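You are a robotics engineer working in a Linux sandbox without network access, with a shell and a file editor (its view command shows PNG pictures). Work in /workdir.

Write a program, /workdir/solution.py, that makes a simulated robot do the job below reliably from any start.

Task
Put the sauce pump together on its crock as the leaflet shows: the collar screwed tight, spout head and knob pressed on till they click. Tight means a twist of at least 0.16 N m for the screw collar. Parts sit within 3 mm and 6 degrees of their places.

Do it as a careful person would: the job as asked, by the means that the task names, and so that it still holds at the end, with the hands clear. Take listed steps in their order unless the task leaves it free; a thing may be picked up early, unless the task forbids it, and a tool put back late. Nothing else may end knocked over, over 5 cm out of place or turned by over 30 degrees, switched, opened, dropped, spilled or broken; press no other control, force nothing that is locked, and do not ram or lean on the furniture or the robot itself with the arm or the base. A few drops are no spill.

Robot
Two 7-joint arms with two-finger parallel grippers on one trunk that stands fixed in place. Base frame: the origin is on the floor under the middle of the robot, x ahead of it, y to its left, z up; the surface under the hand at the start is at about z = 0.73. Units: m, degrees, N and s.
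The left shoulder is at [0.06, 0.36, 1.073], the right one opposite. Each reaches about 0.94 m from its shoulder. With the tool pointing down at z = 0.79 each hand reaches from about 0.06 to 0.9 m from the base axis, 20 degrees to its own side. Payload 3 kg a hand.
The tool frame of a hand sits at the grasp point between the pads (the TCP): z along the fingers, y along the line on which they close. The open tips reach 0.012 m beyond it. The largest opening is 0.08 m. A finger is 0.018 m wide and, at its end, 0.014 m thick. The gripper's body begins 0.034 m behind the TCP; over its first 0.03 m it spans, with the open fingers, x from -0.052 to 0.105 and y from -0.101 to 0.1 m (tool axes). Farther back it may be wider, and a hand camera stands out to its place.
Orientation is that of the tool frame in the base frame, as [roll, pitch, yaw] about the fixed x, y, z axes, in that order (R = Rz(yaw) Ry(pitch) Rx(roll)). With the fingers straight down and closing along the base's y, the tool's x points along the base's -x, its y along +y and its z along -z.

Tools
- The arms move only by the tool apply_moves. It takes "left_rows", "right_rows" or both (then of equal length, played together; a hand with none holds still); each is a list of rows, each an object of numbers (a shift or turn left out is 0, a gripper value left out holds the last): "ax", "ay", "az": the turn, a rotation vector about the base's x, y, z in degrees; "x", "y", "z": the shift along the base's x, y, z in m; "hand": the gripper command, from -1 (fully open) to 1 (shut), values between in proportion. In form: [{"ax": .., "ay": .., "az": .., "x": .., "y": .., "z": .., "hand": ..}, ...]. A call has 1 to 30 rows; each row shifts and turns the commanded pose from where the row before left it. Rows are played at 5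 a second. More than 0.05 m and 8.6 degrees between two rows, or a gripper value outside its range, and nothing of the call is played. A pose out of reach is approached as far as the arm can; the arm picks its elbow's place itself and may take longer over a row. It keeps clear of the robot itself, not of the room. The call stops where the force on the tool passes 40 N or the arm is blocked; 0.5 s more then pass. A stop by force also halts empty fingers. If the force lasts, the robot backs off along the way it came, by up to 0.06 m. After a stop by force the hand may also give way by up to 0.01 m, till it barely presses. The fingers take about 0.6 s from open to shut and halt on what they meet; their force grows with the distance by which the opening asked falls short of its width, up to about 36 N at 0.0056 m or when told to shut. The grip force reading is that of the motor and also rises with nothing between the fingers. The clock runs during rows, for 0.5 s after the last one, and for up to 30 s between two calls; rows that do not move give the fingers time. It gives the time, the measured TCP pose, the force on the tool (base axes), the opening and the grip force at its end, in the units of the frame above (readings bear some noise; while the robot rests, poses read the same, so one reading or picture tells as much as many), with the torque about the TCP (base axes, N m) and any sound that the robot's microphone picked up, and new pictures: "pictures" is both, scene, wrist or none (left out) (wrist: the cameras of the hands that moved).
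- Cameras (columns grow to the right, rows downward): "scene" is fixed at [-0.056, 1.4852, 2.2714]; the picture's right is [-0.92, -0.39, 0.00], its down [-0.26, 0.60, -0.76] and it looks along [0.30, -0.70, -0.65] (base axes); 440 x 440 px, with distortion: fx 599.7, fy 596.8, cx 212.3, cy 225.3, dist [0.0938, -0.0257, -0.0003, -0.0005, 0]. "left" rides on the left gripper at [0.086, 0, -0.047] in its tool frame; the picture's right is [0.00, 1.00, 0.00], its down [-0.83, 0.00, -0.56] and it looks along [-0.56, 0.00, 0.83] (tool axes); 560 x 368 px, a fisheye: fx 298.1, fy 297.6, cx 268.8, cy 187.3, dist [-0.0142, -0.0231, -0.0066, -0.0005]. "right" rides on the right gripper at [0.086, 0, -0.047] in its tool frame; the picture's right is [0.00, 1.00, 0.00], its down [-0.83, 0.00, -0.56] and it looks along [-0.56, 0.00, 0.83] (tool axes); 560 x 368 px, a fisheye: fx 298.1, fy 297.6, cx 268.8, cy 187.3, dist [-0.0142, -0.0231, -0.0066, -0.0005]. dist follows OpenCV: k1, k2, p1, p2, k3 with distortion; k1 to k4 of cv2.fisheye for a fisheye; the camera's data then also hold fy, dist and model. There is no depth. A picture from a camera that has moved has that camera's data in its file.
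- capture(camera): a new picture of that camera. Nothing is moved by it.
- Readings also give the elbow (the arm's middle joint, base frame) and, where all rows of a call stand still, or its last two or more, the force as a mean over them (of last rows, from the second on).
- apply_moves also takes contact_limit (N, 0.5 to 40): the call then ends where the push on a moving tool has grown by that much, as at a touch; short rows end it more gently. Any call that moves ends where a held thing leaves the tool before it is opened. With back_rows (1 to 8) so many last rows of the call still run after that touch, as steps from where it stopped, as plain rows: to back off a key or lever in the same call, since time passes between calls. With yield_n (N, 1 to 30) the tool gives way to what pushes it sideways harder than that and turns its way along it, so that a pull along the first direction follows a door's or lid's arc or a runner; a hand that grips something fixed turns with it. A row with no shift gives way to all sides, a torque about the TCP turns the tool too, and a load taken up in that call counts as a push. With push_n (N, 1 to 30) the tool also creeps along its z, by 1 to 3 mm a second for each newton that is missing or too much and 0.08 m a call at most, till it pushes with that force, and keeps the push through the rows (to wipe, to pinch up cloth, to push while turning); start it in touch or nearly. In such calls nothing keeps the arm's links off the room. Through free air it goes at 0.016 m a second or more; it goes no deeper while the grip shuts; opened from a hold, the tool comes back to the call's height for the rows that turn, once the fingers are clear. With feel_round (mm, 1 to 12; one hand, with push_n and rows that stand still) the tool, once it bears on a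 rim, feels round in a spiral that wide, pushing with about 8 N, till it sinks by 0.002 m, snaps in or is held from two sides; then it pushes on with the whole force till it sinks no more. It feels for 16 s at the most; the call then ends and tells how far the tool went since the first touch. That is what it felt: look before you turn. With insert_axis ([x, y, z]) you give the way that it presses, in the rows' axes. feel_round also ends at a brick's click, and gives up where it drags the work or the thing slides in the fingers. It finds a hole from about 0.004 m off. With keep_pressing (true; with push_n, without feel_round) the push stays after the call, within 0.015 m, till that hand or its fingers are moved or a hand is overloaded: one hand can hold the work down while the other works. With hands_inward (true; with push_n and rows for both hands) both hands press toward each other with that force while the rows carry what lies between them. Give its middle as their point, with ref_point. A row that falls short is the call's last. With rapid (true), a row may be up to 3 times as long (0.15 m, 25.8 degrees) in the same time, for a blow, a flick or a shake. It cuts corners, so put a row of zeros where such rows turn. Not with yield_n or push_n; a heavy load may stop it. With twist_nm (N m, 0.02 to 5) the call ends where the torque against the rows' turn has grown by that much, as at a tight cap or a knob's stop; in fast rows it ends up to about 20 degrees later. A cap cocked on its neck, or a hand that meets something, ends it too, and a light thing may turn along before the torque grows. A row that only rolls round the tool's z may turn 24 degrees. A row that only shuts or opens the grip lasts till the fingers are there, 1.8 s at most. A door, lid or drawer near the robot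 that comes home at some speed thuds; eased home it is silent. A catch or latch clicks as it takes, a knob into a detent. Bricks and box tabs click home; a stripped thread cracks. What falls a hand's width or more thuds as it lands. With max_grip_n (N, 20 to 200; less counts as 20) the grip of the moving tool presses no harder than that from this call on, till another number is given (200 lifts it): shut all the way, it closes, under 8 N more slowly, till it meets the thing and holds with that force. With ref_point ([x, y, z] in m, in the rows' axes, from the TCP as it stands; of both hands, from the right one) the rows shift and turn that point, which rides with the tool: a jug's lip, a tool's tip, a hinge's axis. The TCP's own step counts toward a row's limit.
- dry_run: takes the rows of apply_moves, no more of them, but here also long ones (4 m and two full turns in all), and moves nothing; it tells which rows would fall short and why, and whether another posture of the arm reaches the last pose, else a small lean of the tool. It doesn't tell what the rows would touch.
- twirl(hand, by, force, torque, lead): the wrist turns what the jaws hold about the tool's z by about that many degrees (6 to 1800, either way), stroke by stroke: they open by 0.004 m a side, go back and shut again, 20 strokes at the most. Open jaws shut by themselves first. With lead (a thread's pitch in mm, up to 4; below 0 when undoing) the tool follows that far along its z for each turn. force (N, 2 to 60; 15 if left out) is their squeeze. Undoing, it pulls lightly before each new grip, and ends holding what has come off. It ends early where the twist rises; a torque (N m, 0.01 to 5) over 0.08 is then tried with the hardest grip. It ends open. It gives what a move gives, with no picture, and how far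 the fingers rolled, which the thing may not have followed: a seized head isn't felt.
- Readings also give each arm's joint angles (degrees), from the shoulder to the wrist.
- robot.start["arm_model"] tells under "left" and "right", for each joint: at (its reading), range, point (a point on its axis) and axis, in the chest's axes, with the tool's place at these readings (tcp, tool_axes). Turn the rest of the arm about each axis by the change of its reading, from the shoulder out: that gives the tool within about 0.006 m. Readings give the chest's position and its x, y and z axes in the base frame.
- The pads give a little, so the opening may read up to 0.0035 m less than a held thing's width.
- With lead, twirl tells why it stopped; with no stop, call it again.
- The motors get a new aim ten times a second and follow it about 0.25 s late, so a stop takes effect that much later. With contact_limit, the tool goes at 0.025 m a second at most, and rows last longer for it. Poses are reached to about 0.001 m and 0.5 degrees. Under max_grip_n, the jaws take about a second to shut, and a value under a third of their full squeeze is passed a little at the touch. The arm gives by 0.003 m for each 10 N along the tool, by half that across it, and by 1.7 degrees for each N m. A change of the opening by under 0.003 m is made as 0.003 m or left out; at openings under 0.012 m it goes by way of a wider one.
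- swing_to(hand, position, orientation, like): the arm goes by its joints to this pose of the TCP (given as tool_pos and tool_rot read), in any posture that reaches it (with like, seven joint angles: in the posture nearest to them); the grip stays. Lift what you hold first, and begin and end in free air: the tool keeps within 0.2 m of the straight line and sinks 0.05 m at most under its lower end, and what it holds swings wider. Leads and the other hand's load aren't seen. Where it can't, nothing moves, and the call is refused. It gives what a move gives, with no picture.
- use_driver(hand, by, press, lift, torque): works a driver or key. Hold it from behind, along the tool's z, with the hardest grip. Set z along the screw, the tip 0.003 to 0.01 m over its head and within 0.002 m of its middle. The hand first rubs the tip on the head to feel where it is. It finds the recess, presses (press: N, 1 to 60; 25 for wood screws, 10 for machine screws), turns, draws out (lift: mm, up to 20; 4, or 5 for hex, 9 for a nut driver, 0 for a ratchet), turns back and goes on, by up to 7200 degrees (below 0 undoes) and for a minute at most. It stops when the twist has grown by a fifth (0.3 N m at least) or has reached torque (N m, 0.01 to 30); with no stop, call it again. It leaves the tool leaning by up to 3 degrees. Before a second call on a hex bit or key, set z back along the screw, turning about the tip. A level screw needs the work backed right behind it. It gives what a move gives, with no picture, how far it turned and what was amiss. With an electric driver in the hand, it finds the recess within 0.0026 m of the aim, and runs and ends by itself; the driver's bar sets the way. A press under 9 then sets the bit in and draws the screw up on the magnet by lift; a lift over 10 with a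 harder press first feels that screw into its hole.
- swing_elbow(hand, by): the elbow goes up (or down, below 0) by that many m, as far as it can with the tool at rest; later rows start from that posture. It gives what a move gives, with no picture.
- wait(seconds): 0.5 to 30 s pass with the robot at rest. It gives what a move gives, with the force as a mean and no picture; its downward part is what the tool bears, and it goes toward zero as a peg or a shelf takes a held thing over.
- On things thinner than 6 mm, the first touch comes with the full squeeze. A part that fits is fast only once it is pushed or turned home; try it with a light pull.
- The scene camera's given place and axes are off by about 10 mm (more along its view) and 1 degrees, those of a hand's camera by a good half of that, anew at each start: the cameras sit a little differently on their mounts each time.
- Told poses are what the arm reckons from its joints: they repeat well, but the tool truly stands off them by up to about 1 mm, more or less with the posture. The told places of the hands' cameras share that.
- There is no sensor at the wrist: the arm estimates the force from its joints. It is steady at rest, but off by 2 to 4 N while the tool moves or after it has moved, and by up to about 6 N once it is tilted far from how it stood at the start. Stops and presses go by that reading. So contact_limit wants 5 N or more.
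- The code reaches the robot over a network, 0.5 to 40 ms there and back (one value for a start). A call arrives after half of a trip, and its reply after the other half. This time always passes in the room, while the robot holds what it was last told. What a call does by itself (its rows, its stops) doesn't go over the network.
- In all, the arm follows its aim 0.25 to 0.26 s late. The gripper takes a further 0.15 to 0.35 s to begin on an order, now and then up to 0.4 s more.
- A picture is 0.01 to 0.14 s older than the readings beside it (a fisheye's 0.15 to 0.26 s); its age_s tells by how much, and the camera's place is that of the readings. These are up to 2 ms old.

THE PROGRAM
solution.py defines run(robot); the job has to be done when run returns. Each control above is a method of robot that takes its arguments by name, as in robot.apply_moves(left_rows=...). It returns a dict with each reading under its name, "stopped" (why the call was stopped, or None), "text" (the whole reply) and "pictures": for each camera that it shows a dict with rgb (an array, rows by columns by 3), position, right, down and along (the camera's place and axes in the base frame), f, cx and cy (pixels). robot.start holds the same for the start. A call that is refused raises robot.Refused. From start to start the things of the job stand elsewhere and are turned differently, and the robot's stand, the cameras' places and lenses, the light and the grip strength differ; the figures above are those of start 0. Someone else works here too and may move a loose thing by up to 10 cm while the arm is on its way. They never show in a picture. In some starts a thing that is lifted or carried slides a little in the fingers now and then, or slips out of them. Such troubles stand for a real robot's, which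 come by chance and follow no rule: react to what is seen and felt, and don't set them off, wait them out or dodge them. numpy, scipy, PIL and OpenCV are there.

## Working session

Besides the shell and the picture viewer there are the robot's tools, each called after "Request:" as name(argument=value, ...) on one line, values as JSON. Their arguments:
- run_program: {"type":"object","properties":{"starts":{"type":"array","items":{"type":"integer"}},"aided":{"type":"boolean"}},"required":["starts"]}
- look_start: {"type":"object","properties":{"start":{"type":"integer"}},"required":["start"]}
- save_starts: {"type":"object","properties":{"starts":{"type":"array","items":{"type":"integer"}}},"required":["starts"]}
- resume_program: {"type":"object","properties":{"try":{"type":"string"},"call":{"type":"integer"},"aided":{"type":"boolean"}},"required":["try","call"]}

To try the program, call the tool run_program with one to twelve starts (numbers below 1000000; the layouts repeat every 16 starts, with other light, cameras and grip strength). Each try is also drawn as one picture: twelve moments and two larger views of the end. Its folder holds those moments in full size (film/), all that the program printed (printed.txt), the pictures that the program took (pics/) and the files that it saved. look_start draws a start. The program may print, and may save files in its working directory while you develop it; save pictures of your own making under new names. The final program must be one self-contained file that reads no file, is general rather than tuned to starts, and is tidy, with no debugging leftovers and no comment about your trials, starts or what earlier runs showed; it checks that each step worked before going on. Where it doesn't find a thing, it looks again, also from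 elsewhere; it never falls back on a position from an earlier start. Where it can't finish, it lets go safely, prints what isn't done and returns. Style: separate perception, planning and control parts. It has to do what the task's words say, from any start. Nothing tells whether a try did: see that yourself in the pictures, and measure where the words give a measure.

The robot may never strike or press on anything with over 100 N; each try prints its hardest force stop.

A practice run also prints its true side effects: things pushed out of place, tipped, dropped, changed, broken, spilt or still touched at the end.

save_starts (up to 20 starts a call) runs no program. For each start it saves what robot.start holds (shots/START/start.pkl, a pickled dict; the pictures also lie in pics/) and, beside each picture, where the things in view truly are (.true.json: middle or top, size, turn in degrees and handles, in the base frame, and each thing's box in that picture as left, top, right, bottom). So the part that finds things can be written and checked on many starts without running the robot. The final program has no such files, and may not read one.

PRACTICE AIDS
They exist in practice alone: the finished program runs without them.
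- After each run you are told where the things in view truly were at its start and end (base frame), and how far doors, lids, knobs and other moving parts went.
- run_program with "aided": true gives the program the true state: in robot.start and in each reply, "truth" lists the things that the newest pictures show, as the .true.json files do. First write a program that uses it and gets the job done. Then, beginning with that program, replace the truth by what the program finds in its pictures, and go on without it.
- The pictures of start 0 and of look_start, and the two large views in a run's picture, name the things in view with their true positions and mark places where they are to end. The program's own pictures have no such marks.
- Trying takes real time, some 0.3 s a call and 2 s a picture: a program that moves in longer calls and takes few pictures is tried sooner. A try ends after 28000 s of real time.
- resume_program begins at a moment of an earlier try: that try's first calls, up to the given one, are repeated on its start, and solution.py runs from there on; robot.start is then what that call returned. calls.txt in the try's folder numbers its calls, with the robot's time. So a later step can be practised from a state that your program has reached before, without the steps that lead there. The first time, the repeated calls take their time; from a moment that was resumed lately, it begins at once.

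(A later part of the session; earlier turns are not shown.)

```bash
cd /workdir && cat src/e_plan.py
```

```text
# ======================================================================================
# Planning
# ======================================================================================

@dataclass(frozen=True)
class Step:
    """One step of the leaflet. Heights are those of the part's underside over the crock's."""
    shape: Shape
    guide: Shape    # the fitted part that it goes into or onto
    way: str        # "set", "drop", "screw" or "snap"
    entry: float    # where it comes level with the guide's top
    touch: float    # where it first bears on the pump; for a drop, the height of the finger tips
    seat: float     # where it ends
    width: float    # its width between the fingers
    tips: float     # how far over its underside the finger tips take it


STEPS = (
    Step(LID, CROCK, "set", entry=0.105, touch=0.098, seat=0.098, width=0.040, tips=0.012),
    Step(BARREL, LID, "set", entry=0.126, touch=0.016, seat=0.016, width=0.032, tips=0.116),
    Step(BALL, BARREL, "drop", entry=0.143, touch=0.145, seat=0.028, width=0.018, tips=0.002),
    Step(SPRING, BARREL, "drop", entry=0.143, touch=0.145, seat=0.040, width=0.025, tips=0.043),
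    Step(PLUNGER, BARREL, "set", entry=0.143, touch=0.100, seat=0.100, width=0.012, tips=0.056),
    Step(COLLAR, PLUNGER, "screw", entry=0.188, touch=0.121, seat=0.112, width=0.050, tips=0.023),
    Step(HEAD, PLUNGER, "snap", entry=0.188, touch=0.181, seat=0.176, width=0.034, tips=0.005),
    Step(KNOB, HEAD, "snap", entry=0.211, touch=0.203, seat=0.202, width=0.040, tips=0.003),
)
PIN_GRIP = replace(STEPS[-2], width=0.009, tips=0.0275)    # the spout head by its pin, to move it only

SIDES = {"left": 1, "right": -1}
DOWN = np.diag([-1.0, 1.0, -1.0])
CAMERA_OUT = 0.086
FULL_OPENING, GRASP_SLACK = 0.08, 0.014
WRIST_BACK, WRIST_ASIDE, UPPER_ARM, FOREARM, ARM_RADIUS = 0.207, 0.088, 0.327, 0.392, 0.056
ROLL_RANGE = (-192.0, 102.0)
TILTS = (0, 5, -5, 10, -10, 15, -13, -16, 20, 25, 30, 40)
HAND_BOXES = (((-0.021, 0.021), (-0.102, 0.102), (-0.070, -0.034)),     # body
              ((-0.026, 0.026), (-0.102, 0.102), (-0.112, -0.070)),
              ((-0.032, 0.032), (-0.090, 0.090), (-0.160, -0.112)),     # flange
              ((0.070, 0.112), (-0.016, 0.016), (-0.083, -0.034)),      # camera
              ((0.030, 0.070), (-0.008, 0.008), (-0.110, -0.060)),
              ((-0.055, -0.021), (-0.018, 0.018), (-0.112, -0.040)))    # cable


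@dataclass(frozen=True)
class Pose:
    """A tool pose with a level closing axis. Yaw isn't wrapped; a tilt over zero raises the camera."""
    pos: np.ndarray
    yaw: float = 0.0
    tilt: float = 0.0

    @property
    def rot(self):
        return turn("ZY", [self.yaw, self.tilt]) @ DOWN

    def shifted(self, shift):
        return replace(self, pos=self.pos + shift)

    def at_height(self, z):
        return self.shifted((z - self.pos[2]) * UP)

    def carrying(self, held):
        """Where a body is that has the given pose in the tool frame."""
        return Body(held.shape, self.pos + self.rot @ held.pos, self.rot @ held.rot)


def in_tool(body, pos, rot):
    return Body(body.shape, (body.pos - pos) @ rot, rot.T @ body.rot)


def box_points(boxes, spacing):
    """Points on the faces of boxes."""
    points = []
    for box in boxes:
        sides = [np.linspace(a, b, 2 + int(abs(b - a) / spacing)) for a, b in box]
        grid = np.stack(np.meshgrid(*sides, indexing="ij"), -1)
        outer = np.ones(grid.shape[:3], bool)
        outer[1:-1, 1:-1, 1:-1] = False
        points.append(grid[outer])
    return np.concatenate(points)


PALM = box_points(HAND_BOXES, 0.011)


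def shoulder(side):
    return np.array([0.06, 0.36 * SIDES[side], 1.073])


def wrist_roll(side, pose):
    """About the angle that the arm's last joint has at this pose."""
    return SIDES[side] * (pose.yaw - heading(pose.pos - WRIST_BACK * pose.rot[:, 2] - shoulder(side)))


def yaw_for_roll(side, pos, roll):
    return heading(pos - shoulder(side)) + SIDES[side] * roll


def wrist_centre(side, pose):
    axis = pose.rot[:, 2]
    wrist = pose.pos - WRIST_BACK * axis
    back = shoulder(side) - wrist
    return wrist + WRIST_ASIDE * unit(back - axis * np.dot(back, axis))


def spare_reach(side, pose):
    return UPPER_ARM + FOREARM - np.linalg.norm(wrist_centre(side, pose) - shoulder(side))


def arm_balls(side, pose):
    """Middles of the balls that cover the wrist and the forearm, which bulges toward the other arm."""
    wrist = wrist_centre(side, pose)
    span = min(np.linalg.norm(wrist - shoulder(side)), UPPER_ARM + FOREARM)
    along = unit(wrist - shoulder(side))
    left = unit(np.cross(UP, along))
    ahead = (span ** 2 + UPPER_ARM ** 2 - FOREARM ** 2) / (2 * span)
    elbow = shoulder(side) + ahead * along + np.sqrt(max(UPPER_ARM ** 2 - ahead ** 2, 0.0)) * np.cross(along, left)
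    bulge = -0.085 * SIDES[side] * left
    corners = [pose.pos - 0.14 * pose.rot[:, 2], pose.pos - WRIST_BACK * pose.rot[:, 2], wrist, wrist + bulge,
               (wrist + elbow + bulge) / 2, elbow]
    return np.vstack([np.linspace(a, b, 6) for a, b in zip(corners, corners[1:])])


def tip_drop(tilt):
    """How far the finger tips reach below the middle of the pads."""
    return 0.007 * np.cos(np.radians(tilt)) + 0.009 * abs(np.sin(np.radians(tilt)))


def grasp_pose(step, body, yaw, tilt):
    """The tool pose that takes a part standing on the table or on the pump."""
    pose = Pose(body.at(step.tips + tip_drop(tilt)), yaw, tilt)
    return pose.shifted(-pose.rot @ PAD_MIDDLE)


def upright_tilt(held):
    """The tilt of the tool that brings a held part upright."""
    axis = DOWN @ held.axis
    return float(-np.degrees(np.arctan2(axis[0], axis[2])))


def holding_pose(held, goal, yaw):
    """The tool pose that holds a part upright at a goal; a spout sets the yaw, give or take whole turns."""
    pose = Pose(goal.pos, yaw, upright_tilt(held))
    if held.shape.spout:
        pose = replace(pose, yaw=yaw + wrap(heading(goal.rot[:, 0]) - heading(pose.rot @ held.rot[:, 0])))
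    return pose.shifted(-pose.rot @ held.pos)


def release_height(step, pose, held):
    """How high over the crock's underside the held part's is when it is let go or first bears."""
    if step.way != "drop":
        return step.touch
    return step.touch + (pose.rot @ (held.pos - PAD_MIDDLE))[2] + tip_drop(pose.tilt)


@dataclass
class Transfer:
    """How to take a part and where to bring it: onto the pump, or to a better spot on the table."""
    grip: Step
    side: str
    grasp: Pose
    place: Pose
    cost: float
    spot: Body = None


def cheapest(transfers):
    return min(filter(None, transfers), key=lambda transfer: transfer.cost, default=None)


class Planner:
    """Chooses arms and tool poses by a cost that counts tilt, narrow gaps and a stretched arm."""
    AWKWARD = 60

    def __init__(self, scene):
        self.scene = scene

    def travel_height(self, pose, held=None):
        """The height at which the tool and what it holds pass over everything."""
        tallest = max([TABLE + BARREL.height] + [body.at(body.shape.height)[2] for body in self.scene.bodies()])
        points = [PALM, box_points(finger_boxes(FULL_OPENING), 1.0)] + ([held.surface()] if held else [])
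        return tallest + 0.025 - (np.vstack(points) @ pose.rot[2]).min()

    def strain(self, side, pose, height):
        """The cost of reaching a pose and the place over it at the given height."""
        spare = min(spare_reach(side, pose), spare_reach(side, pose.at_height(height)))
        roll = wrist_roll(side, pose)
        if spare < 0.005 or not ROLL_RANGE[0] <= roll <= ROLL_RANGE[1] or SIDES[side] * pose.pos[1] < -0.25:
            return np.inf
        return 25000 * max(0.035 - spare, 0.0) ** 2 + 0.02 * abs(roll + 30)

    def crowding(self, side, pose, grip, solids, part):
        """The cost of the hand's and the arm's nearness to the solids, the table, the clutter and the part."""
        def fingers(opening, spacing):
            return pose.pos + box_points(finger_boxes(opening), spacing) @ pose.rot.T

        palm, own = pose.pos + PALM @ pose.rot.T, columns([part])
        hand = np.vstack([palm, fingers(grip.width + GRASP_SLACK, 0.005)])
        near = solids[np.hypot(*(solids[:, :2] - pose.pos[:2]).T) < solids[:, 2] + 0.2]
        room = min(gap(hand, near).min(), gap(arm_balls(side, pose), solids).min() - ARM_RADIUS,
                   palm[:, 2].min() - TABLE, gap(palm, own).min() + 0.005)
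        if part.shape.spout and grip is not PIN_GRIP:
            jaws = np.vstack([fingers(grip.width - 0.002, 0.003), fingers(grip.width + GRASP_SLACK, 0.003)])
            room = min(room, 2 * gap(jaws, own[np.hypot(*(own[:, :2] - part.pos[:2]).T) > 0.01]).min())
        if room < 0.003:
            return np.inf
        edge, depth = self.scene.clutter.nearness(hand)
        return 2e5 * max(0.016 - room, 0.0) ** 2 + min(2e5 * max(0.012 - edge, 0.0) ** 2, 100) + 1000 * depth

    def placing(self, side, grip, held, goal):
        """The best pose to hold a part upright at a goal, with its cost."""
        solids = columns(self.scene.bodies(without=held.shape))
        solids = solids[(np.hypot(*(solids[:, :2] - goal.pos[:2]).T) > 0.006) | (solids[:, 2] > goal.shape.radius + 0.02)]
        rolls = np.arange(ROLL_RANGE[0] + 10, ROLL_RANGE[1], 140 if held.shape.spout else 15)
        poses = [holding_pose(held, goal, yaw_for_roll(side, goal.pos, roll)) for roll in rolls]
        height = self.travel_height(poses[0], held)
        best = (np.inf, None)
        for strain, pose in sorted(((self.strain(side, pose, height), pose) for pose in poses), key=lambda o: o[0]):
            if strain < best[0]:
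                best = min(best, (strain + self.crowding(side, pose, grip, solids, goal), pose), key=lambda o: o[0])
        return best

    def grasps(self, grip, body, favoured):
        """Ways to take a part that are in reach and clear, as (cost, side, pose), tilt by tilt."""
        solids = columns(self.scene.bodies(without=body.shape))
        for tilt in TILTS:
            height, found = self.travel_height(Pose(body.pos, 0.0, tilt)) + grip.tips, []
            for side, roll in itertools.product(SIDES, np.arange(ROLL_RANGE[0] + 2, ROLL_RANGE[1], 3)):
                pose = grasp_pose(grip, body, yaw_for_roll(side, body.pos, roll), tilt)
                cost = self.strain(side, pose, height)
                if np.isfinite(cost):
                    cost += self.crowding(side, pose, grip, solids, body) + abs(tilt) + 4 * (side != favoured)
                    found.append((cost, side, pose))
            yield abs(tilt), sorted((grasp for grasp in found if np.isfinite(grasp[0])), key=lambda grasp: grasp[0])

    def fitting_goal(self, step, pose, held):
        """Where on the pump the held part is to be let go or to bear."""
        pos = self.scene.fitted(step.guide).pos * [1, 1, 0] + (TABLE + release_height(step, pose, held)) * UP
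        return Body(step.shape, pos, turn("z", self.scene.label))

    def direct(self, step, body, favoured):
        """The best way to bring a part onto the pump in one grasp, or None."""
        best, placings = None, {}
        for least, grasps in self.grasps(step, body, favoured):
            for cost, side, pose in grasps:
                if best and cost >= best.cost:
                    break
                key = (side, pose.tilt, pose.yaw if step.shape.spout else 0)
                if key not in placings:
                    held = in_tool(body, pose.pos, pose.rot)
                    placings[key] = self.placing(side, step, held, self.fitting_goal(step, pose, held))
                more, place = placings[key]
                best = cheapest([best, place and Transfer(step, side, pose, place, cost + more)])
            if best and best.cost <= least + 5:
                break
        return best

    def free_spots(self, shape):
        """Roomy places on the table near the middle of the work area, the best first."""
        spots = table_grid(((0.52, 0.76), (-0.2, 0.21)), 0.02).reshape(-1, 3)
        room = np.minimum(gap(spots, columns(self.scene.bodies(without=shape))),
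                          self.scene.clutter.lookup(self.scene.clutter.room, spots))
        merit = np.minimum(room, 0.11) - 0.15 * np.hypot(spots[:, 0] - 0.6, spots[:, 1])
        for i in np.argsort(-merit)[:16:2]:
            for spin in range(0, 360, 45) if shape.spout else [0]:
                spot = Body(shape, spots[i], turn("z", spin))
                foot = spot.surface()
                if min(gap(foot, columns(self.scene.bodies(without=shape))).min(),
                       self.scene.clutter.lookup(self.scene.clutter.room, foot).min()) > 0.025:
                    yield spot

    def setting_aside(self, side, grip, held):
        """A free spot for the held part and the pose that stands it there."""
        options = [(*self.placing(side, grip, held, spot), spot) for spot in self.free_spots(held.shape)]
        _, place, spot = min(options, key=lambda option: option[0], default=(np.inf, None, None))
        return spot, place

    def foresee(self, step):
        """A planner for the scene as it will be at a later step."""
        scene = copy.copy(self.scene)
        scene.pump, scene.loose = list(scene.pump), dict(scene.loose)
        for earlier in STEPS[:STEPS.index(step)]:
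            if scene.loose.pop(earlier.shape, None):
                scene.pump.append(Body(earlier.shape, scene.pump[0].pos + earlier.seat * UP, turn("z", scene.label)))
        return Planner(scene)

    def by_way_of_table(self, step, favoured):
        """The best way to move a part now to a spot from where it can go onto the pump in its turn, or None."""
        body, later, best = self.scene.loose[step.shape], self.foresee(step), None
        grasps = [(cost + 15 * (grip is PIN_GRIP), grip, side, pose)
                  for grip in ([step, PIN_GRIP] if step.shape.spout else [step])
                  for _, found in self.grasps(grip, body, favoured) for cost, side, pose in found[:3]]
        grasps = sorted(grasps, key=lambda grasp: grasp[0])[:6]
        for spot in itertools.islice(self.free_spots(step.shape), 12) if grasps else ():
            onward = later.direct(step, spot, favoured)
            for cost, grip, side, pose in grasps if onward else ():
                more, place = self.placing(side, grip, in_tool(body, pose.pos, pose.rot), spot)
                best = cheapest([best, place and Transfer(grip, side, pose, place, cost + more + onward.cost, spot)])
            if best and best.cost < grasps[0][0] + 25:
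                break
        return best

    def transfer(self, step, favoured):
        """The way to get a part onto the pump in its turn: directly, or first to a better spot."""
        best = self.foresee(step).direct(step, self.scene.loose[step.shape], favoured)
        if best and best.cost < self.AWKWARD:
            return best
        other = self.by_way_of_table(step, favoured)
        return cheapest([best, other and replace(other, cost=other.cost + 15)])

    def looking(self, point, azimuths, sides, distance=0.12):
        """The arm and pose to look at a point from about one of the given azimuths, or None."""
        options = []
        for side, azimuth, swerve, tilt, nearer in itertools.product(
                sides, azimuths, (0, 20, -20, 45, -45, 90, -90), (0, 15, -15), (0.0, 0.04)):
            yaw = yaw_for_roll(side, point, -45)
            yaw += wrap(azimuth + swerve - 180 - yaw)
            pose = Pose(point - (distance - nearer - CAMERA_OUT) * turn("z", yaw)[:, 0], yaw, tilt)
            pose = pose.at_height(self.travel_height(pose))
            cost = self.strain(side, pose, pose.pos[2]) + abs(swerve) / 2 + abs(tilt) + 200 * nearer
            if np.isfinite(cost):
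                depth = self.scene.clutter.nearness(pose.pos + PALM @ pose.rot.T)[1]
                options.append((cost + 1000 * depth, side, pose))
        return min(options, key=lambda option: option[0])[1:] if options else None

    def screwing(self, collar):
        """The arm that best reaches a collar from straight above, or None."""
        poses = {side: Pose(collar.at(0.04), yaw_for_roll(side, collar.pos, -30)) for side in SIDES}
        costs = {side: self.strain(side, pose, self.travel_height(pose)) for side, pose in poses.items()}
        side = min(costs, key=costs.get)
        return side if np.isfinite(costs[side]) else None
```

```bash
cd /workdir && cat src/f_ctrl.py
```

```text
# ======================================================================================
# Control
# ======================================================================================

class Setback(Exception):
    """Something went otherwise than planned."""


class Arm:
    """One arm with its gripper and wrist camera."""

    def __init__(self, robot, side):
        self.robot, self.side, self.mount = robot, side, Mount()
        self.held = None    # the part between the fingers, in the tool frame
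        self.held_width, self.held_looks = 0.0, None
        self.read(robot.start)

    def read(self, reply):
        def get(name):
            return np.array(reply[f"{self.side}_{name}"])

        self.pos, self.rot = get("tool_pos"), Rotation.from_euler("xyz", get("tool_rot"), degrees=True).as_matrix()
        self.force, self.torque, self.opening = get("force"), get("ft_torque"), float(get("grip_width"))
        self.roll, self.reply = get("joint angles")[6], reply

    @property
    def pose(self):
        level, about = self.rot @ DOWN, yaw_for_roll(self.side, self.pos, self.roll)
        tilt = np.degrees(np.arctan2(-level[2, 0], level[2, 2]))
        return Pose(self.pos, about + wrap(heading(level[:, 1]) - 90 - about), tilt)

    @property
    def load(self):
        """Where the held part is."""
        return Body(self.held.shape, self.pos + self.rot @ self.held.pos, self.rot @ self.held.rot)

    def heard(self, sound):
        return any(line.startswith("heard") and sound in line for line in self.reply["text"].splitlines())

    def play(self, rows, **options):
        """Plays rows; tells whether they all ran. Raises if the held part is lost on the way."""
        for first in range(0, len(rows), 30):
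            self.read(self.robot.apply_moves(**{f"{self.side}_rows": rows[first:first + 30]}, **options))
            if self.held and not self.holds():
                name, self.held = self.held.shape.name, None
                raise Setback(f"the {name} slipped out of the fingers")
            if self.reply["stopped"]:
                return False
        return True

    def holds(self):
        return self.opening > self.held_width - 0.005

    def move(self, goal, step=0.04, opening=None, **options):
        """Goes straight to a pose; tells whether nothing stopped it."""
        start, rot = self.pose, self.rot
        shift, yaw, tilt = goal.pos - start.pos, goal.yaw - start.yaw, goal.tilt - start.tilt
        count = int(max(np.linalg.norm(shift) / step, np.hypot(yaw, tilt) / 7.5)) + 1
        rows = []
        for share in np.arange(1, count + 1) / count:
            before, rot = rot, Pose(start.pos, start.yaw + share * yaw, start.tilt + share * tilt).rot
            values = np.r_[shift / count, Rotation.from_matrix(rot @ before.T).as_rotvec(degrees=True)]
            rows.append(dict(zip(("x", "y", "z", "ax", "ay", "az"), map(float, values))))
        if opening is not None:
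            rows[0]["hand"] = 1 - 2 * opening / FULL_OPENING
        return self.play(rows, **options)

    def go(self, goal, step=0.04, **options):
        """Goes to a pose through what should be free air."""
        for _ in range(3):
            if not self.move(goal, step, **options):
                raise Setback(f"the {self.side} arm was stopped: {self.reply['stopped']}")
            if np.linalg.norm(self.pos - goal.pos) < 0.003 and abs(self.pose.yaw - goal.yaw) < 2:
                return
        raise Setback(f"the {self.side} arm doesn't reach {goal.pos.round(3)}")

    def shut(self):
        self.play([{"hand": 1.0}])

    def open(self, opening):
        self.held = None
        self.play([{"hand": 1 - 2 * min(opening, FULL_OPENING) / FULL_OPENING}])

    def hold(self, body):
        self.held, self.held_width = in_tool(body, self.pos, self.rot), self.opening
        self.held_looks = portrait(body, self.look())

    def look(self):
        self.play([{"x": 0.0}] * 2, pictures="wrist")
        note_view(self)  # DEV
        return View(self.reply["pictures"][self.side], self.mount, self.pos, self.rot, self.opening)


class Job:
    """Carries out the leaflet's steps, checking each, and starts a step anew after a setback."""
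    STATIONS = ((0.52, 0.24, 0, 10), (0.72, 0.14, 0, 0), (0.66, 0.26, -90, 0),
                (0.76, 0.24, -150, 0), (0.52, 0.0, 0, 10), (0.66, 0.02, 80, 0))
    PROBES = np.array([(0, 0), (0, 0), (1, 0), (-1, 0), (0, 1), (0, -1), (2, 0), (-2, 0)]) * 0.0013

    def __init__(self, robot):
        self.arms = {side: Arm(robot, side) for side in SIDES}
        self.arm = self.arms["right"]
        self.scene = Scene()
        self.planner = Planner(self.scene)
        self.todo = list(STEPS)

    # ---- getting about

    def rise(self, least=0.0):
        pose = self.arm.pose
        height = max(self.planner.travel_height(pose, self.arm.held), least)
        if pose.pos[2] < height - 0.003:
            self.arm.move(pose.at_height(min(pose.pos[2] + 0.02, height)), step=0.01)
            self.arm.move(pose.at_height(height))

    def travel(self, goal, opening=None):
        """Brings the tool over a pose, clear of everything on the way."""
        height = max(self.planner.travel_height(goal, self.arm.held), goal.pos[2])
        self.rise()
        self.arm.go(goal.at_height(height), opening=opening)

    def park(self):
        self.rise(0.98)
        self.arm.go(Pose(np.array([0.38, 0.48 * SIDES[self.arm.side], 1.08])), opening=FULL_OPENING)

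    def use(self, side):
        if side != self.arm.side:
            self.park()
            self.arm = self.arms[side]
        return self.arm

    def look_at(self, point, azimuths, sides=None, distance=0.12):
        way = self.planner.looking(point, azimuths, sides or [self.arm.side], distance)
        if way is None:
            raise Setback(f"no camera gets a view of {point.round(3)}")
        self.use(way[0])
        self.travel(way[1], opening=FULL_OPENING)
        return self.arm.look()

    def survey(self):
        """Looks over the whole table with both cameras and finds the pump and the parts still to be fitted."""
        views = []
        for side in sorted(SIDES, key=lambda side: side == self.arm.side):
            self.use(side)
            for x, y, yaw, tilt in self.STATIONS:
                self.travel(Pose(np.array([x, SIDES[side] * y, 1.0]), SIDES[side] * yaw, tilt), FULL_OPENING)
                views.append(self.arm.look())
        self.scene.take_stock(views, [step.shape for step in self.todo])
        self.scene.label = find_label(self.scene.pump[0], views, self.scene.loose.values())[0]
        for body in self.scene.bodies(): compare("survey", body)  # DEV

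    # ---- taking and putting down

    def check_standing(self, shape, views):
        """Measures a loose part in the newest pictures."""
        others = self.scene.bodies(without=shape)
        score, body = measure_standing(self.scene.loose[shape], views[-1:], others)
        compare(f"stand {score:.2f}", body)  # DEV
        if score < PRESENT - 0.05:
            raise Setback(f"the {shape.name} isn't where it was")
        if len(views) > 1 and np.linalg.norm(body.pos - self.scene.loose[shape].pos) < 0.004:
            body = measure_standing(body, views, others)[1]
            compare(f"  both", body)  # DEV
        self.scene.loose[shape] = Body(shape, body.pos * [1, 1, 0] + TABLE * UP, body.rot)
        return self.scene.loose[shape]

    def take(self, transfer):
        """Measures a part from two sides, grasps it and lifts it."""
        grip, shape, yaw, tilt = transfer.grip, transfer.grip.shape, transfer.grasp.yaw, transfer.grasp.tilt
        trace("TAKE", shape.name, transfer.side, round(yaw), tilt, round(transfer.cost), transfer.spot and transfer.spot.pos)  # DEV
        arm = self.use(transfer.side)
        views = [self.look_at(self.scene.loose[shape].pos, (yaw + 90, yaw - 90), distance=0.10)]
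        grasp = grasp_pose(grip, self.check_standing(shape, views), yaw, tilt)
        self.travel(grasp, opening=grip.width + GRASP_SLACK)
        arm.go(grasp.shifted((shape.height - grip.tips + 0.025) * UP), step=0.015)
        views.append(arm.look())
        body = self.check_standing(shape, views)
        grasp = grasp_pose(grip, body, yaw, tilt)
        for height in (shape.height - grip.tips + 0.006, 0.004, 0.0):
            arm.go(grasp.shifted(height * UP), step=0.004, contact_limit=9)
        arm.shut()
        trace("  grip", arm.opening, (arm.pos - grasp.pos).round(4) * 1000)  # DEV
        if abs(arm.opening - grip.width + 0.001) > 0.003:
            raise Setback(f"the fingers closed to {arm.opening:.4f} m on the {shape.name}")
        across = arm.rot[:, 1]
        arm.hold(body.shifted(across * np.dot(arm.pos - body.pos, across)))
        del self.scene.loose[shape]
        self.rise()

    def check_held(self, view, doubt=0.0015):
        """Measures the held part and takes that over if its underside or its lean has changed beyond doubt."""
        arm = self.arm
        score, body = measure_held(arm.load, arm.held_looks, view)
        held = in_tool(body, arm.pos, arm.rot)
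        slid, swung = held.pos - arm.held.pos, upright_tilt(held) - upright_tilt(arm.held)
        compare(f"  held {score:.2f} d {(slid * 1000).round(1)} swing {swung:.1f} nominal", arm.load)  # DEV
        if score < PRESENT - 0.15:
            raise Setback(f"the {body.shape.name} doesn't sit in the fingers as it should")
        if abs(slid[0]) > doubt or abs(slid[2]) > 1.5 * doubt or abs(swung) > 1500 * doubt:
            arm.held = held
            compare("  ADOPTED", arm.load)  # DEV

    def put_down(self, grip, spot, place):
        """Stands the held part on a free spot of the table."""
        arm = self.arm
        self.travel(place)
        self.check_held(arm.look())
        pose = holding_pose(arm.held, spot, place.yaw)
        arm.go(pose.shifted(0.025 * UP), step=0.02)
        arm.move(pose.shifted(-0.003 * UP), step=0.002, contact_limit=7)
        self.scene.loose[spot.shape] = spot
        arm.open(grip.width + GRASP_SLACK)
        self.rise()

    def plan(self, step):
        if step.shape not in self.scene.loose:
            raise Setback(f"the {step.shape.name} is nowhere to be seen")
        transfer = self.planner.transfer(step, self.arm.side)
        if transfer is None:
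            raise Setback(f"there is no clear way to take the {step.shape.name}")
        return transfer

    def bring_into_reach(self, step):
        """Moves a part to a better spot if it couldn't well go onto the pump from where it is."""
        transfer = self.plan(step)
        if transfer.spot:
            self.take(transfer)
            self.put_down(transfer.grip, transfer.spot, transfer.place)

    # ---- fitting

    def check_pump(self, views):
        score = self.scene.measure_pump(views, [self.arm.load] if self.arm.held else [])
        compare(f"pump {score:.2f}", self.scene.pump[-1])  # DEV
        if score < PRESENT:
            raise Setback("the crock isn't where it was")

    def over_pump(self, step, yaw, height, offset=(0.0, 0.0)):
        """The tool pose that holds the part over its guide, with its underside at this height."""
        goal = self.planner.fitting_goal(step, self.arm.pose, self.arm.held)
        goal = goal.shifted(turn("z", yaw) @ [*offset, TABLE + height - goal.pos[2]])
        return holding_pose(self.arm.held, goal, yaw)

    def sight(self, doubt=0.0015):
        view = self.arm.look()
        self.check_held(view, doubt)
        self.check_pump([view])

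    def insert(self, step, place):
        """Lowers the held part into or onto the pump, probing round about if it catches on a rim."""
        arm = self.arm
        self.travel(place)
        self.sight()
        for attempt, offset in enumerate(self.PROBES):
            arm.go(self.over_pump(step, place.yaw, step.entry + 0.012), step=0.01)
            self.sight(0.0 if attempt else 0.0015)
            for height in (0.006, 0.002):
                arm.move(self.over_pump(step, place.yaw, step.entry + height, offset), step=0.003, contact_limit=8)
            depth = release_height(step, arm.pose, arm.held)
            goal = self.over_pump(step, place.yaw, depth - (0.0 if step.way == "drop" else 0.003), offset)
            trace("  aim", ((arm.pos - goal.pos) * 1000).round(1))  # DEV
            if arm.pos[2] - goal.pos[2] < 0.02 or arm.move(goal.shifted(0.012 * UP), step=0.004, contact_limit=8):
                arm.move(goal, step=0.002, contact_limit=8)
            short = arm.load.pos[2] - TABLE - depth
            trace("  short", round(short * 1000, 1), arm.force, bool(arm.reply["stopped"]))  # DEV
            if short < 0.003:
                return
            arm.move(arm.pose.at_height(self.over_pump(step, place.yaw, step.entry + 0.012).pos[2]), step=0.01)
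        raise Setback(f"the {step.shape.name} doesn't go onto the {step.guide.name}")

    def snap(self, step):
        """Presses the held part down till it clicks, then eases the push."""
        arm, pressed, clicked = self.arm, 0.0, False
        rest, start = arm.force[2], arm.pos[2]
        while not clicked and pressed < 0.018 and arm.force[2] - rest < 30:
            arm.play([{"z": -0.001}])
            pressed, clicked = pressed + 0.001, arm.heard("snap") or arm.heard("click")
        trace("  snap", clicked, pressed, round(start - arm.pos[2], 4), arm.force)  # DEV
        arm.play([{"z": float(pressed - (start - arm.pos[2])) / 4}] * 4)
        if not clicked:
            raise Setback(f"the {step.shape.name} didn't click")

    def screw(self, step):
        """Screws the collar down stroke by stroke, pressing so that the lid doesn't turn along, till it's tight."""
        side = self.planner.screwing(self.scene.fitted(COLLAR))
        if side is None:
            raise Setback("no arm reaches the collar from above")
        arm, opening, grip_height = self.use(side), step.width + GRASP_SLACK, None
        for _ in range(9):
            centre = self.scene.fitted(COLLAR).pos
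            yaw = max(yaw_for_roll(side, centre, roll) for roll in (-150, 90))
            self.travel(Pose(centre, yaw), opening=opening)
            self.follow_collar([arm.look()])
            rod_top = self.scene.fitted(COLLAR).pos * [1, 1, 0] + (TABLE + step.entry) * UP
            palm_on_rod = Pose(rod_top - 0.034 * UP, yaw)
            arm.go(palm_on_rod.shifted(0.02 * UP), step=0.015)
            arm.go(palm_on_rod.shifted(0.008 * UP), step=0.004)
            if grip_height is None:
                arm.move(palm_on_rod.shifted(-0.004 * UP), step=0.001, contact_limit=6)
                grip_height = arm.pos[2] + 0.002
            arm.move(palm_on_rod.at_height(grip_height), step=0.002)
            arm.shut()
            if abs(arm.opening - step.width) > 0.004:
                raise Setback("the fingers missed the collar")
            tight = self.stroke()
            arm.play([{"x": 0.0}] * 5, push_n=1, keep_pressing=True)
            arm.open(opening)
            self.rise()
            if tight:
                return
        raise Setback("the collar doesn't come tight")

    def stroke(self):
        """Turns the gripped collar by up to two thirds of a turn; tells whether it came tight."""
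        arm, twists = self.arm, []
        arm.play([{"x": 0.0}] * 5, push_n=20, keep_pressing=True)
        z0 = arm.pos[2]  # DEV
        for _ in range(16):
            arm.play([{"az": -7.5}] * 2, push_n=20, keep_pressing=True)
            twists.append(arm.torque[2])
            if len(twists) >= 3 and np.mean(twists[-3:]) > 0.3:
                break
        trace("  stroke", z0, arm.pos[2], arm.opening, " ".join(f"{t * 100:.0f}" for t in twists))  # DEV
        return np.mean(twists[-3:]) > 0.3

    def follow_collar(self, views):
        height = self.scene.measure_height(COLLAR, views)
        trace("  collar at", round((height - TABLE - 0.112) * 1000, 1))  # DEV
        self.check_pump(views)
        return height

    def read_label(self):
        """Looks at the crock's label from both sides and measures its heading."""
        crock, views = self.scene.pump[0], []
        for aside in (35, -35, 125, -125):
            views.append(self.look_at(crock.pos, [self.scene.label + aside], SIDES, distance=0.18))
            self.check_pump(views[-1:])
            label, clarity = find_label(self.scene.pump[0], views, self.scene.loose.values())
            trace("  label", label, round(clarity, 2), truth_label())  # DEV
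            if len(views) > 1 and clarity > 0.4:
                self.scene.label = label
                return views
        raise Setback("the crock's label can't be made out")

    def fit_part(self, step):
        if step.shape is PLUNGER:
            for later in self.todo[1:]:
                self.bring_into_reach(later)
        if step.shape is HEAD:
            self.read_label()
        self.bring_into_reach(step)
        transfer = self.planner.direct(step, self.scene.loose[step.shape], self.arm.side)
        if transfer is None:
            raise Setback(f"there is no clear way to take the {step.shape.name}")
        self.take(transfer)
        self.insert(step, transfer.place)
        if step.way == "snap":
            self.snap(step)
        body = self.arm.load
        self.arm.open(step.width + 0.010)
        trace("  released", self.arm.heard("thud"))  # DEV
        self.rise()
        if step.way != "drop":
            height = TABLE + (step.touch if step.way == "screw" else step.seat)
            self.scene.pump.append(Body(step.shape, body.pos * [1, 1, 0] + height * UP, turn("z", self.scene.label)))
        self.arm.open(FULL_OPENING)
        view = self.arm.look()
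        self.check_pump([view])
        trace("  seated", round(likeness(self.scene.pump[-1], [view], self.scene.bodies()), 2))  # DEV
        orbit(self, step)  # DEV

    def recover(self):
        """Frees the hand, standing what it holds on the table, and takes stock anew."""
        arm = self.arm
        if arm.held:
            self.rise()
            grip = next(step for step in STEPS if step.shape is arm.held.shape)
            self.put_down(grip, *self.planner.setting_aside(arm.side, grip, arm.held))
        else:
            arm.open(arm.opening + 0.010)
            self.rise()
        self.survey()

    def run(self):
        self.survey()
        setbacks = 0
        while self.todo:
            step = self.todo[0]
            try:
                if self.scene.pump[-1].shape is not step.shape:
                    self.fit_part(step)
                if step.way == "screw":
                    self.screw(step)
                self.todo.pop(0)
            except Setback as setback:
                print("Setback:", setback)
                setbacks += 1
                if setbacks > 5:
                    raise
                self.arm.play([{"x": 0.0}] * 5, pictures="both")  # DEV
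                show_truth()  # DEV
                self.recover()
        self.park()


def run(robot):
    robot = recorded(robot)  # DEV
    job = Job(robot)
    try:
        job.run()
    except Setback as setback:
        print("Not done:", setback)
```

```bash
cd /workdir && cat src/y_dev.py; cat dev/lib.py dev/ed.py
```

```text
import pickle, time
TRUTH, LOG, LAST = {}, [], {}
TRUE_NAMES = {'sauce crock': CROCK, 'crock lid': LID, 'pump barrel': BARREL, 'valve ball': BALL, 'pump spring': SPRING, 'pump plunger': PLUNGER, 'screw collar': COLLAR, 'spout head': HEAD, 'push knob': KNOB}
def trace(*a):
    print(*a, flush=True)
class recorded:
    def __init__(s, robot):
        s.robot, s.start, s.n = robot, robot.start, 0
        s.note(robot.start)
    def note(s, r):
        for t in r.get('truth') or []:
            if t['name'] in TRUE_NAMES:
                sh = TRUE_NAMES[t['name']]; old = TRUTH.get(sh)
                TRUTH[sh] = t; FIRST.setdefault(sh, t)
            p = LAST.get(t['name'])
            if p and np.hypot(*np.subtract(p['centre'], t['centre'])[:2]) > 0.004 and abs(t['foot_top_z'][0] - TABLE) < .003 and abs(p['foot_top_z'][0] - TABLE) < .003:
                print('   MOVED', t['name'], p['centre'], '->', t['centre'], 'yaw', p['yaw'], t['yaw'], 'call', s.n, flush=True)
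            LAST[t['name']] = t
        return r
    def __getattr__(s, name):
        def call(**k):
            r = getattr(s.robot, name)(**k); s.n += 1
            for l in r['text'].split('\n'):
                if not l.startswith(('time_s', 'left_', 'right_', 'chest')) and 'joints allow' not in l and 'changed by as much' not in l and 'picture' not in l and l.strip() and 'snap' not in l:
                    print(f'   >> call {s.n} t={r.get("time_s")}', l[:160], flush=True)
            LOG.append(s.n)
            return s.note(r)
        return call
def note_view(arm):
    with open('views.pkl', 'ab') as f:
        pickle.dump(dict(call=len(LOG), arm=arm.side, pic=arm.reply['pictures'][arm.side], pos=arm.pos, rot=arm.rot, width=arm.opening, truth=arm.reply.get('truth'),
                         mount=dict(arm.mount.__dict__), held=arm.held and (arm.held.shape.name, arm.held.pos, arm.held.rot)), f)
def truth_label():
    return TRUTH and wrap(TRUTH[CROCK]['yaw'] - 90)
def compare(tag, body):
    t = TRUTH.get(body.shape)
    if t is None:
        return print('  ', tag, body.shape.name[:6], body.pos.round(4), f'#{len(LOG)}', flush=True)
    p = np.array([*t['centre'][:2], t['foot_top_z'][0]]); extra = ''; q = body.at(body.shape.height / 2); q[2] = body.pos[2]
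    if body.shape.spout:
        p -= 0.0325 * turn('z', t['yaw'] - 90)[:, 0]; extra = f"spin {wrap(heading(body.rot[:, 0]) - t['yaw'] + 90):.1f}"
    if t['tilt']: extra += f" TILT {t['tilt']}"
    print('  ', tag, body.shape.name[:6], 'err', ((q - p) * 1000).round(1), extra, f'#{len(LOG)}', flush=True)

FIRST = {}
def show_truth():
    for sh, t in TRUTH.items():
        f = FIRST.get(sh)
        if f and (f['centre'] != t['centre'] or t['tilt']): print('   TRUTH', sh.name, f['centre'], '->', t['centre'], 'tilt', t['tilt'], 'yaw', t['yaw'])
ORBIT = True
def orbit(job, step):
    if not ORBIT or step.shape is KNOB: return
    c = job.scene.pump[-1].pos
    for roll in (-170, -80, 10, 100):
        try:
            pose = Pose(c, yaw_for_roll(job.arm.side, c, roll))
            if step.way == 'drop':
                if roll != -80: continue
                pose = pose.shifted(CAMERA_OUT * turn('z', pose.yaw)[:, 0])
                if spare_reach(job.arm.side, pose.at_height(.9)) < .01: continue
            job.travel(pose); job.arm.look()
        except Setback as s: print('orbit', s)
import sys,glob,pickle,time,os
import numpy as np, cv2
ns={'__name__':'sol'}
import types
mod=types.ModuleType('sol'); sys.modules['sol']=mod
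src=''.join(open(f).read() for f in sorted(glob.glob('/workdir/src/[a-y]_*.py')))
open('/tmp/sol_cat.py','w').write(src)
exec(compile(src,'/tmp/sol_cat.py','exec'),mod.__dict__)
globals().update({k:v for k,v in mod.__dict__.items() if not k.startswith('__')})
NAMES={'sauce crock':CROCK,'crock lid':LID,'pump barrel':BARREL,'valve ball':BALL,'pump spring':SPRING,'pump plunger':PLUNGER,'screw collar':COLLAR,'spout head':HEAD,'push knob':KNOB}
def true_body(t):
    s=NAMES[t['name']]; p=np.array([*t['centre'][:2],t['foot_top_z'][0]]); R=turn('z',t['yaw']-90)
    if s is HEAD: p-=0.0325*R[:,0]
    return Body(s,p,R)
def rotm(r): return Rotation.from_euler('xyz',r,degrees=True).as_matrix()
def survey(f):
    d=pickle.load(open(f,'rb')); M={'left':Mount(),'right':Mount()}
    V=[View(v['pic'],M[v['arm']],np.array(v['pos']),rotm(v['rot']),v['width']) for v in d['views']]
    T={NAMES[t['name']].name:true_body(t) for t in d['truth'] if t['name'] in NAMES}
    return V,M,T,d
SURV=sorted(glob.glob('/workdir/runs/01[45]_*/survey.pkl'),key=lambda f:int(f.split('start')[1].split('/')[0]))
def draw(view,bodies,S=1,crop=None,col=(0,0,255),apart=3):
    im=cv2.resize(np.clip(view.rgb,0,255).astype('u1')[...,::-1],None,fx=S,fy=S,interpolation=cv2.INTER_CUBIC)
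    m=cv2.resize(view.usable,None,fx=S,fy=S,interpolation=cv2.INTER_NEAREST); e=cv2.morphologyEx(m,cv2.MORPH_GRADIENT,np.ones((2,2)))>0; im[e]=(255,128,0)
    for b in bodies:
        for u in view.edges_of(b,apart,hiders=bodies)[1]:
            x,y=((u+.5)*S).astype(int)
            if 0<=x<im.shape[1] and 0<=y<im.shape[0]: im[y:y+1+(S>2),x:x+1+(S>2)]=col
    if crop is not None:
        x0,y0,x1,y1=[int(c*S) for c in crop]; im=cv2.copyMakeBorder(im,600,600,600,600,0)[y0+600:y1+600,x0+600:x1+600]
    return np.ascontiguousarray(im[::-1,::-1])
def sheet(ims,cols,out='/workdir/view/a.png'):
    ims=list(ims)
    while len(ims)%cols: ims.append(np.zeros_like(ims[0]))
    cv2.imwrite(out,np.vstack([np.hstack(ims[i:i+cols]) for i in range(0,len(ims),cols)]))
BYNAME={s.name:s for s in SHAPES+(CROCK,)}
def stock(f):
    V,M,T,d=survey(f); m,b=pickle.load(open(f.replace('survey.pkl','stock.pkl'),'rb'))
    for k in M: M[k].__dict__.update(m[k])
    for v in V: v.update()
    return V,M,T,{n:Body(BYNAME[n],*x) for n,x in b.items()},d
def zoom(v,b,bodies,S=4,half=40):
    c=v.project(b.at(b.shape.height/2)); return draw(v,bodies,S,(int(c[0])-half,int(c[1])-half,int(c[0])+half,int(c[1])+half))
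def inview(v,b):
    c=v.project(b.at(b.shape.height/2)); return 30<c[0]<530 and 20<c[1]<320 and v.usable[int(c[1]),int(c[0])]

def run_views(folder):
    out=[]
    with open(glob.glob(f'/workdir/runs/{folder}*')[0]+'/views.pkl','rb') as f:
        while True:
            try: d=pickle.load(f)
            except EOFError: break
            out.append(d)
    return out
def mkview(d):
    m=Mount(); m.__dict__.update(d['mount']); return View(d['pic'],m,d['pos'],d['rot'],d['width'])
def truths(d): return {NAMES[t['name']]:t for t in d['truth'] or [] if t['name'] in NAMES}
def sub(f,a,b):
    f='/workdir/src/'+f; s=open(f).read(); assert s.count(a)==1,(f,a,s.count(a)); open(f,'w').write(s.replace(a,b))
def between(f,a,b,new):
    f='/workdir/src/'+f; s=open(f).read(); assert s.count(a)==1,(a,s.count(a)); i=s.index(a); j=s.index(b,i) if b else len(s); open(f,'w').write(s[:i]+new+s[j:])
```

View /workdir/start0/pics/000_scene.png

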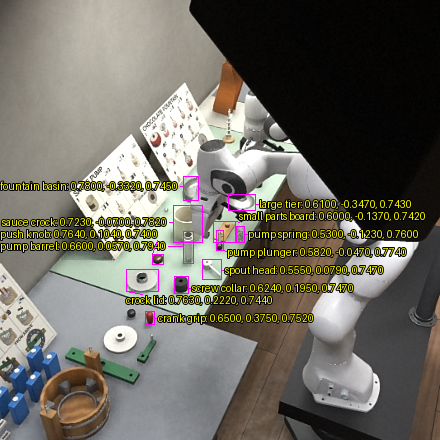

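```bash
cd /workdir && ls runs runs/017* | head -80; cat dev/t9.py dev/t13.py dev/t21.py; tail -60 runs/017_start24/printed.txt
```

```text
runs:
002_start0
003_start0
004_start13
005_start13
006_start13
007_start13
008_start13
009_start13
010_start13
011_start13
012_start13
013_start13
014_start0
014_start1
014_start2
015_start10
015_start11
015_start12
015_start14
015_start15
015_start3
015_start4
015_start5
015_start6
015_start7
015_start8
015_start9
016_start24
016_start28
017_start24
017_start28

runs/017_start24:
calls.txt
film
film.png
pics
printed.txt
solution.py
views.pkl

runs/017_start28:
calls.txt
film
film.png
pics
printed.txt
solution.py
views.pkl
from lib import *
mod.trace=lambda *a: print(a[1][:4],*a[2][:2],end=' | ')
for f in SURV[int(sys.argv[1])::2]:
    V,M,T,d=survey(f); t0=time.time(); print(f.split('/')[-2][4:],end=' ')
    S=Scene(); S.take_stock(V,SHAPES); B={b.shape.name:b for b in S.bodies()}
    a,e=find_label(S.pump[0],V,S.loose.values())
    print('err',[round(float(np.linalg.norm(B[n].pos-T[n].pos))*1e3,1) for n in B],'label',round(wrap(a-heading(T['crock'].rot[:,0])),1),round(e,2),round(time.time()-t0),flush=True)
    pickle.dump(({k:m.__dict__ for k,m in M.items()},{n:(b.pos,b.rot) for n,b in B.items()}),open(f.replace('survey.pkl','stock.pkl'),'wb'))
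from lib import *
for f in SURV[int(sys.argv[1])::2]:
    V,M,T,B,d=stock(f); S=Scene(); S.pump=[B['crock']]; S.loose={b.shape:b for n,b in B.items() if n!='crock'}; S.clutter=Clutter(V,S.bodies()); P=Planner(S)
    S.label=label=heading(T['crock'].rot[:,0]); side='left'; out=f.split('/')[-2][4:]; t0=time.time()
    show=lambda st,t:f" | {st.shape.name[:4]} "+('NONE' if t is None else f"{t.side[0]}{t.grasp.tilt:+.0f} c{t.cost:.0f}{' RELAY' if t.spot else ''}{' pin' if t.grip is PIN_GRIP else ''}")
    for i,st in enumerate(STEPS):
        if st.shape is PLUNGER:
            for l in STEPS[i+1:]:
                t=P.transfer(l,side)
                if t is None or t.spot: out+=show(l,t)+' early'
                if t and t.spot: S.loose[l.shape]=t.spot
        for k in range(2):
            t=P.transfer(st,side); out+=show(st,t)
            if t is None or not t.spot: break
            S.loose[st.shape]=t.spot
        if t: side=t.side
        del S.loose[st.shape]
        if st.way!='drop': S.pump.append(Body(st.shape,S.pump[0].pos+st.seat*UP,turn('z',label)))
    print(out,round(time.time()-t0),flush=True)
from lib import *
ims=[]
for run in ('017_start28','017_start24'):
    for d in run_views(run)[12:]:
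        T=truths(d)
        if CROCK not in T or d['held']: continue
        v=mkview(d); c=true_body(T[CROCK])
        if np.hypot(*(c.pos-v.eye)[:2])<0.012 and d['pos'][2]<.99:
            u=v.project(c.pos+.143*UP).astype(int); print(run,d['call'],d['pos'],u)
            im=np.clip(cv2.copyMakeBorder(v.rgb,60,60,60,60,0)[u[1]:u[1]+120,u[0]:u[0]+120],0,255)
            ims.append(cv2.resize((255*(im/255)**.6).astype('u1')[...,::-1],None,fx=3,fy=3,interpolation=cv2.INTER_CUBIC))
sheet(ims,4)
   MOVED tier spacer [0.54, -0.608, 0.738] -> [0.54, -0.528, 0.738] yaw -90.0 -90.0 call 452
   MOVED tier spacer [0.54, -0.528, 0.738] -> [0.54, -0.608, 0.738] yaw -90.0 -90.0 call 452
   MOVED tier spacer [0.54, -0.608, 0.738] -> [0.54, -0.528, 0.738] yaw -90.0 -90.0 call 453
     held 0.66 d [-0.6  0.   0.1] swing -1.9 nominal spout  err [-0.3  0.8  0.6] spin 0.5 #455
   pump 0.76 collar err [-0.4  0.6 -2.6]  #455
     held 0.61 d [-3.8 -0.   2.4] swing -0.1 nominal spout  err [-0.1  0.1 -0.4] spin -0.4 #457
     ADOPTED spout  err [-2.5  3.2 -2.8] spin -0.4 #457
   pump 0.75 collar err [-0.4  0.9 -2.6]  #457
  aim [ 0.5 -0.7 12. ]
  short 4.1 [-0.6  1.  -0.2] True
     held 0.66 d [ 0.1 -0.   0.1] swing -0.1 nominal spout  err [-2.5  2.9 -2.1] spin -0.4 #463
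     ADOPTED spout  err [-2.5  2.9 -2.2] spin -0.4 #463
   pump 0.77 collar err [-0.4  0.7 -2.6]  #463
  aim [-0.2  0.2 12.1]
  short 4.3 [-1.3  0.9  0.3] True
     held 0.65 d [ 0.6 -0.1  0. ] swing -2.1 nominal spout  err [-2.8  3.3 -2. ] spin -0.4 #469
     ADOPTED spout  err [-2.7  3.4 -2. ] spin -0.9 #469
   pump 0.76 collar err [-0.3  0.8 -2.6]  #469
  aim [ 0.2 -0.2 11.3]
  short 4.0 [-0.8  1.4  0.5] True
     held 0.60 d [-0.1  0.1 -0.3] swing 0.0 nominal spout  err [-2.   3.2 -2.1] spin -0.3 TILT 2 #475
     ADOPTED spout  err [-2.1  3.2 -1.8] spin 0.1 TILT 2 #475
   pump 0.75 collar err [-0.7  1.  -2.6]  #475
  aim [-0.   0.3 12. ]
  short 4.4 [-0.4  1.1  0.2] True
     held 0.63 d [ 1.  -0.  -0.9] swing 0.0 nominal spout  err [-3.3  2.8 -1.7] spin -0.4 TILT 2 #481
     ADOPTED spout  err [-2.6  2.  -0.8] spin -0.5 TILT 2 #481
   pump 0.73 collar err [-0.8  1.1 -2.6]  #481
  aim [ 0.2 -0.6 12.1]
  short 5.4 [-0.9  1.3 -0.1] True
     held 0.60 d [0.  0.  0.2] swing 0.0 nominal spout  err [-1.7  2.3 -0.4] spin -0.5 TILT 2 #487
     ADOPTED spout  err [-1.7  2.3 -0.6] spin -0.3 TILT 2 #487
   pump 0.76 collar err [-0.4  0.6 -2.6]  #487
  aim [ 0.3 -0.4 12. ]
  short 5.4 [-0.9  1.1  0.4] True
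     held 0.65 d [-0.   0.  -0.2] swing -0.0 nominal spout  err [-1.4  2.3 -1.4] spin 0.3 TILT 2 #493
     ADOPTED spout  err [-1.5  2.3 -1.2] spin 0.3 TILT 2 #493
   pump 0.76 collar err [-0.7  1.  -2.6]  #493
  aim [-0.1  0.4 12.2]
  short -0.5 [-2.1  0.9  3.8] False
  snap True 0.009000000000000001 0.0057 [-1.5  0.9 10.1]
  released False
   pump 0.71 spout  err [-0.9  1.2 -0. ] spin 0.4 TILT 2 #511
  seated 0.58
TAKE knob right 82 0 1 None
   stand 0.81 knob err [ 0.5  0.4 -0. ]  #523
   stand 0.82 knob err [0.7 0.9 0. ]  #526
     both knob err [0.6 0.7 0.1]  #526
  grip 0.0384 [ 0.5  0.1 -0.3]
     held 0.72 d [ 1.2 -0.1  0.9] swing -1.8 nominal knob err [-0.6  0.2  2.3]  #535
   pump 0.78 spout  err [-0.6  1.4 -0. ] spin -1.1 TILT 2 #535
     held 0.73 d [ 1.3 -0.1  1. ] swing -1.8 nominal knob err [-0.1  0.4  2. ]  #537
   pump 0.77 spout  err [-0.6  1.3 -0. ] spin -1.1 TILT 2 #537
  aim [-0.5 -0.4 13.6]
  short 1.7 [0.4 1.5 0.9] True
  snap True 0.010000000000000002 0.0009 [-1.   0.6 15.6]
  released False
   pump 0.79 knob err [-0.5  0.6 -0. ]  #556
  seated 0.83
   MOVED tier spacer [0.54, -0.528, 0.738] -> [0.54, -0.608, 0.738] yaw -90.0 -90.0 call 559
```

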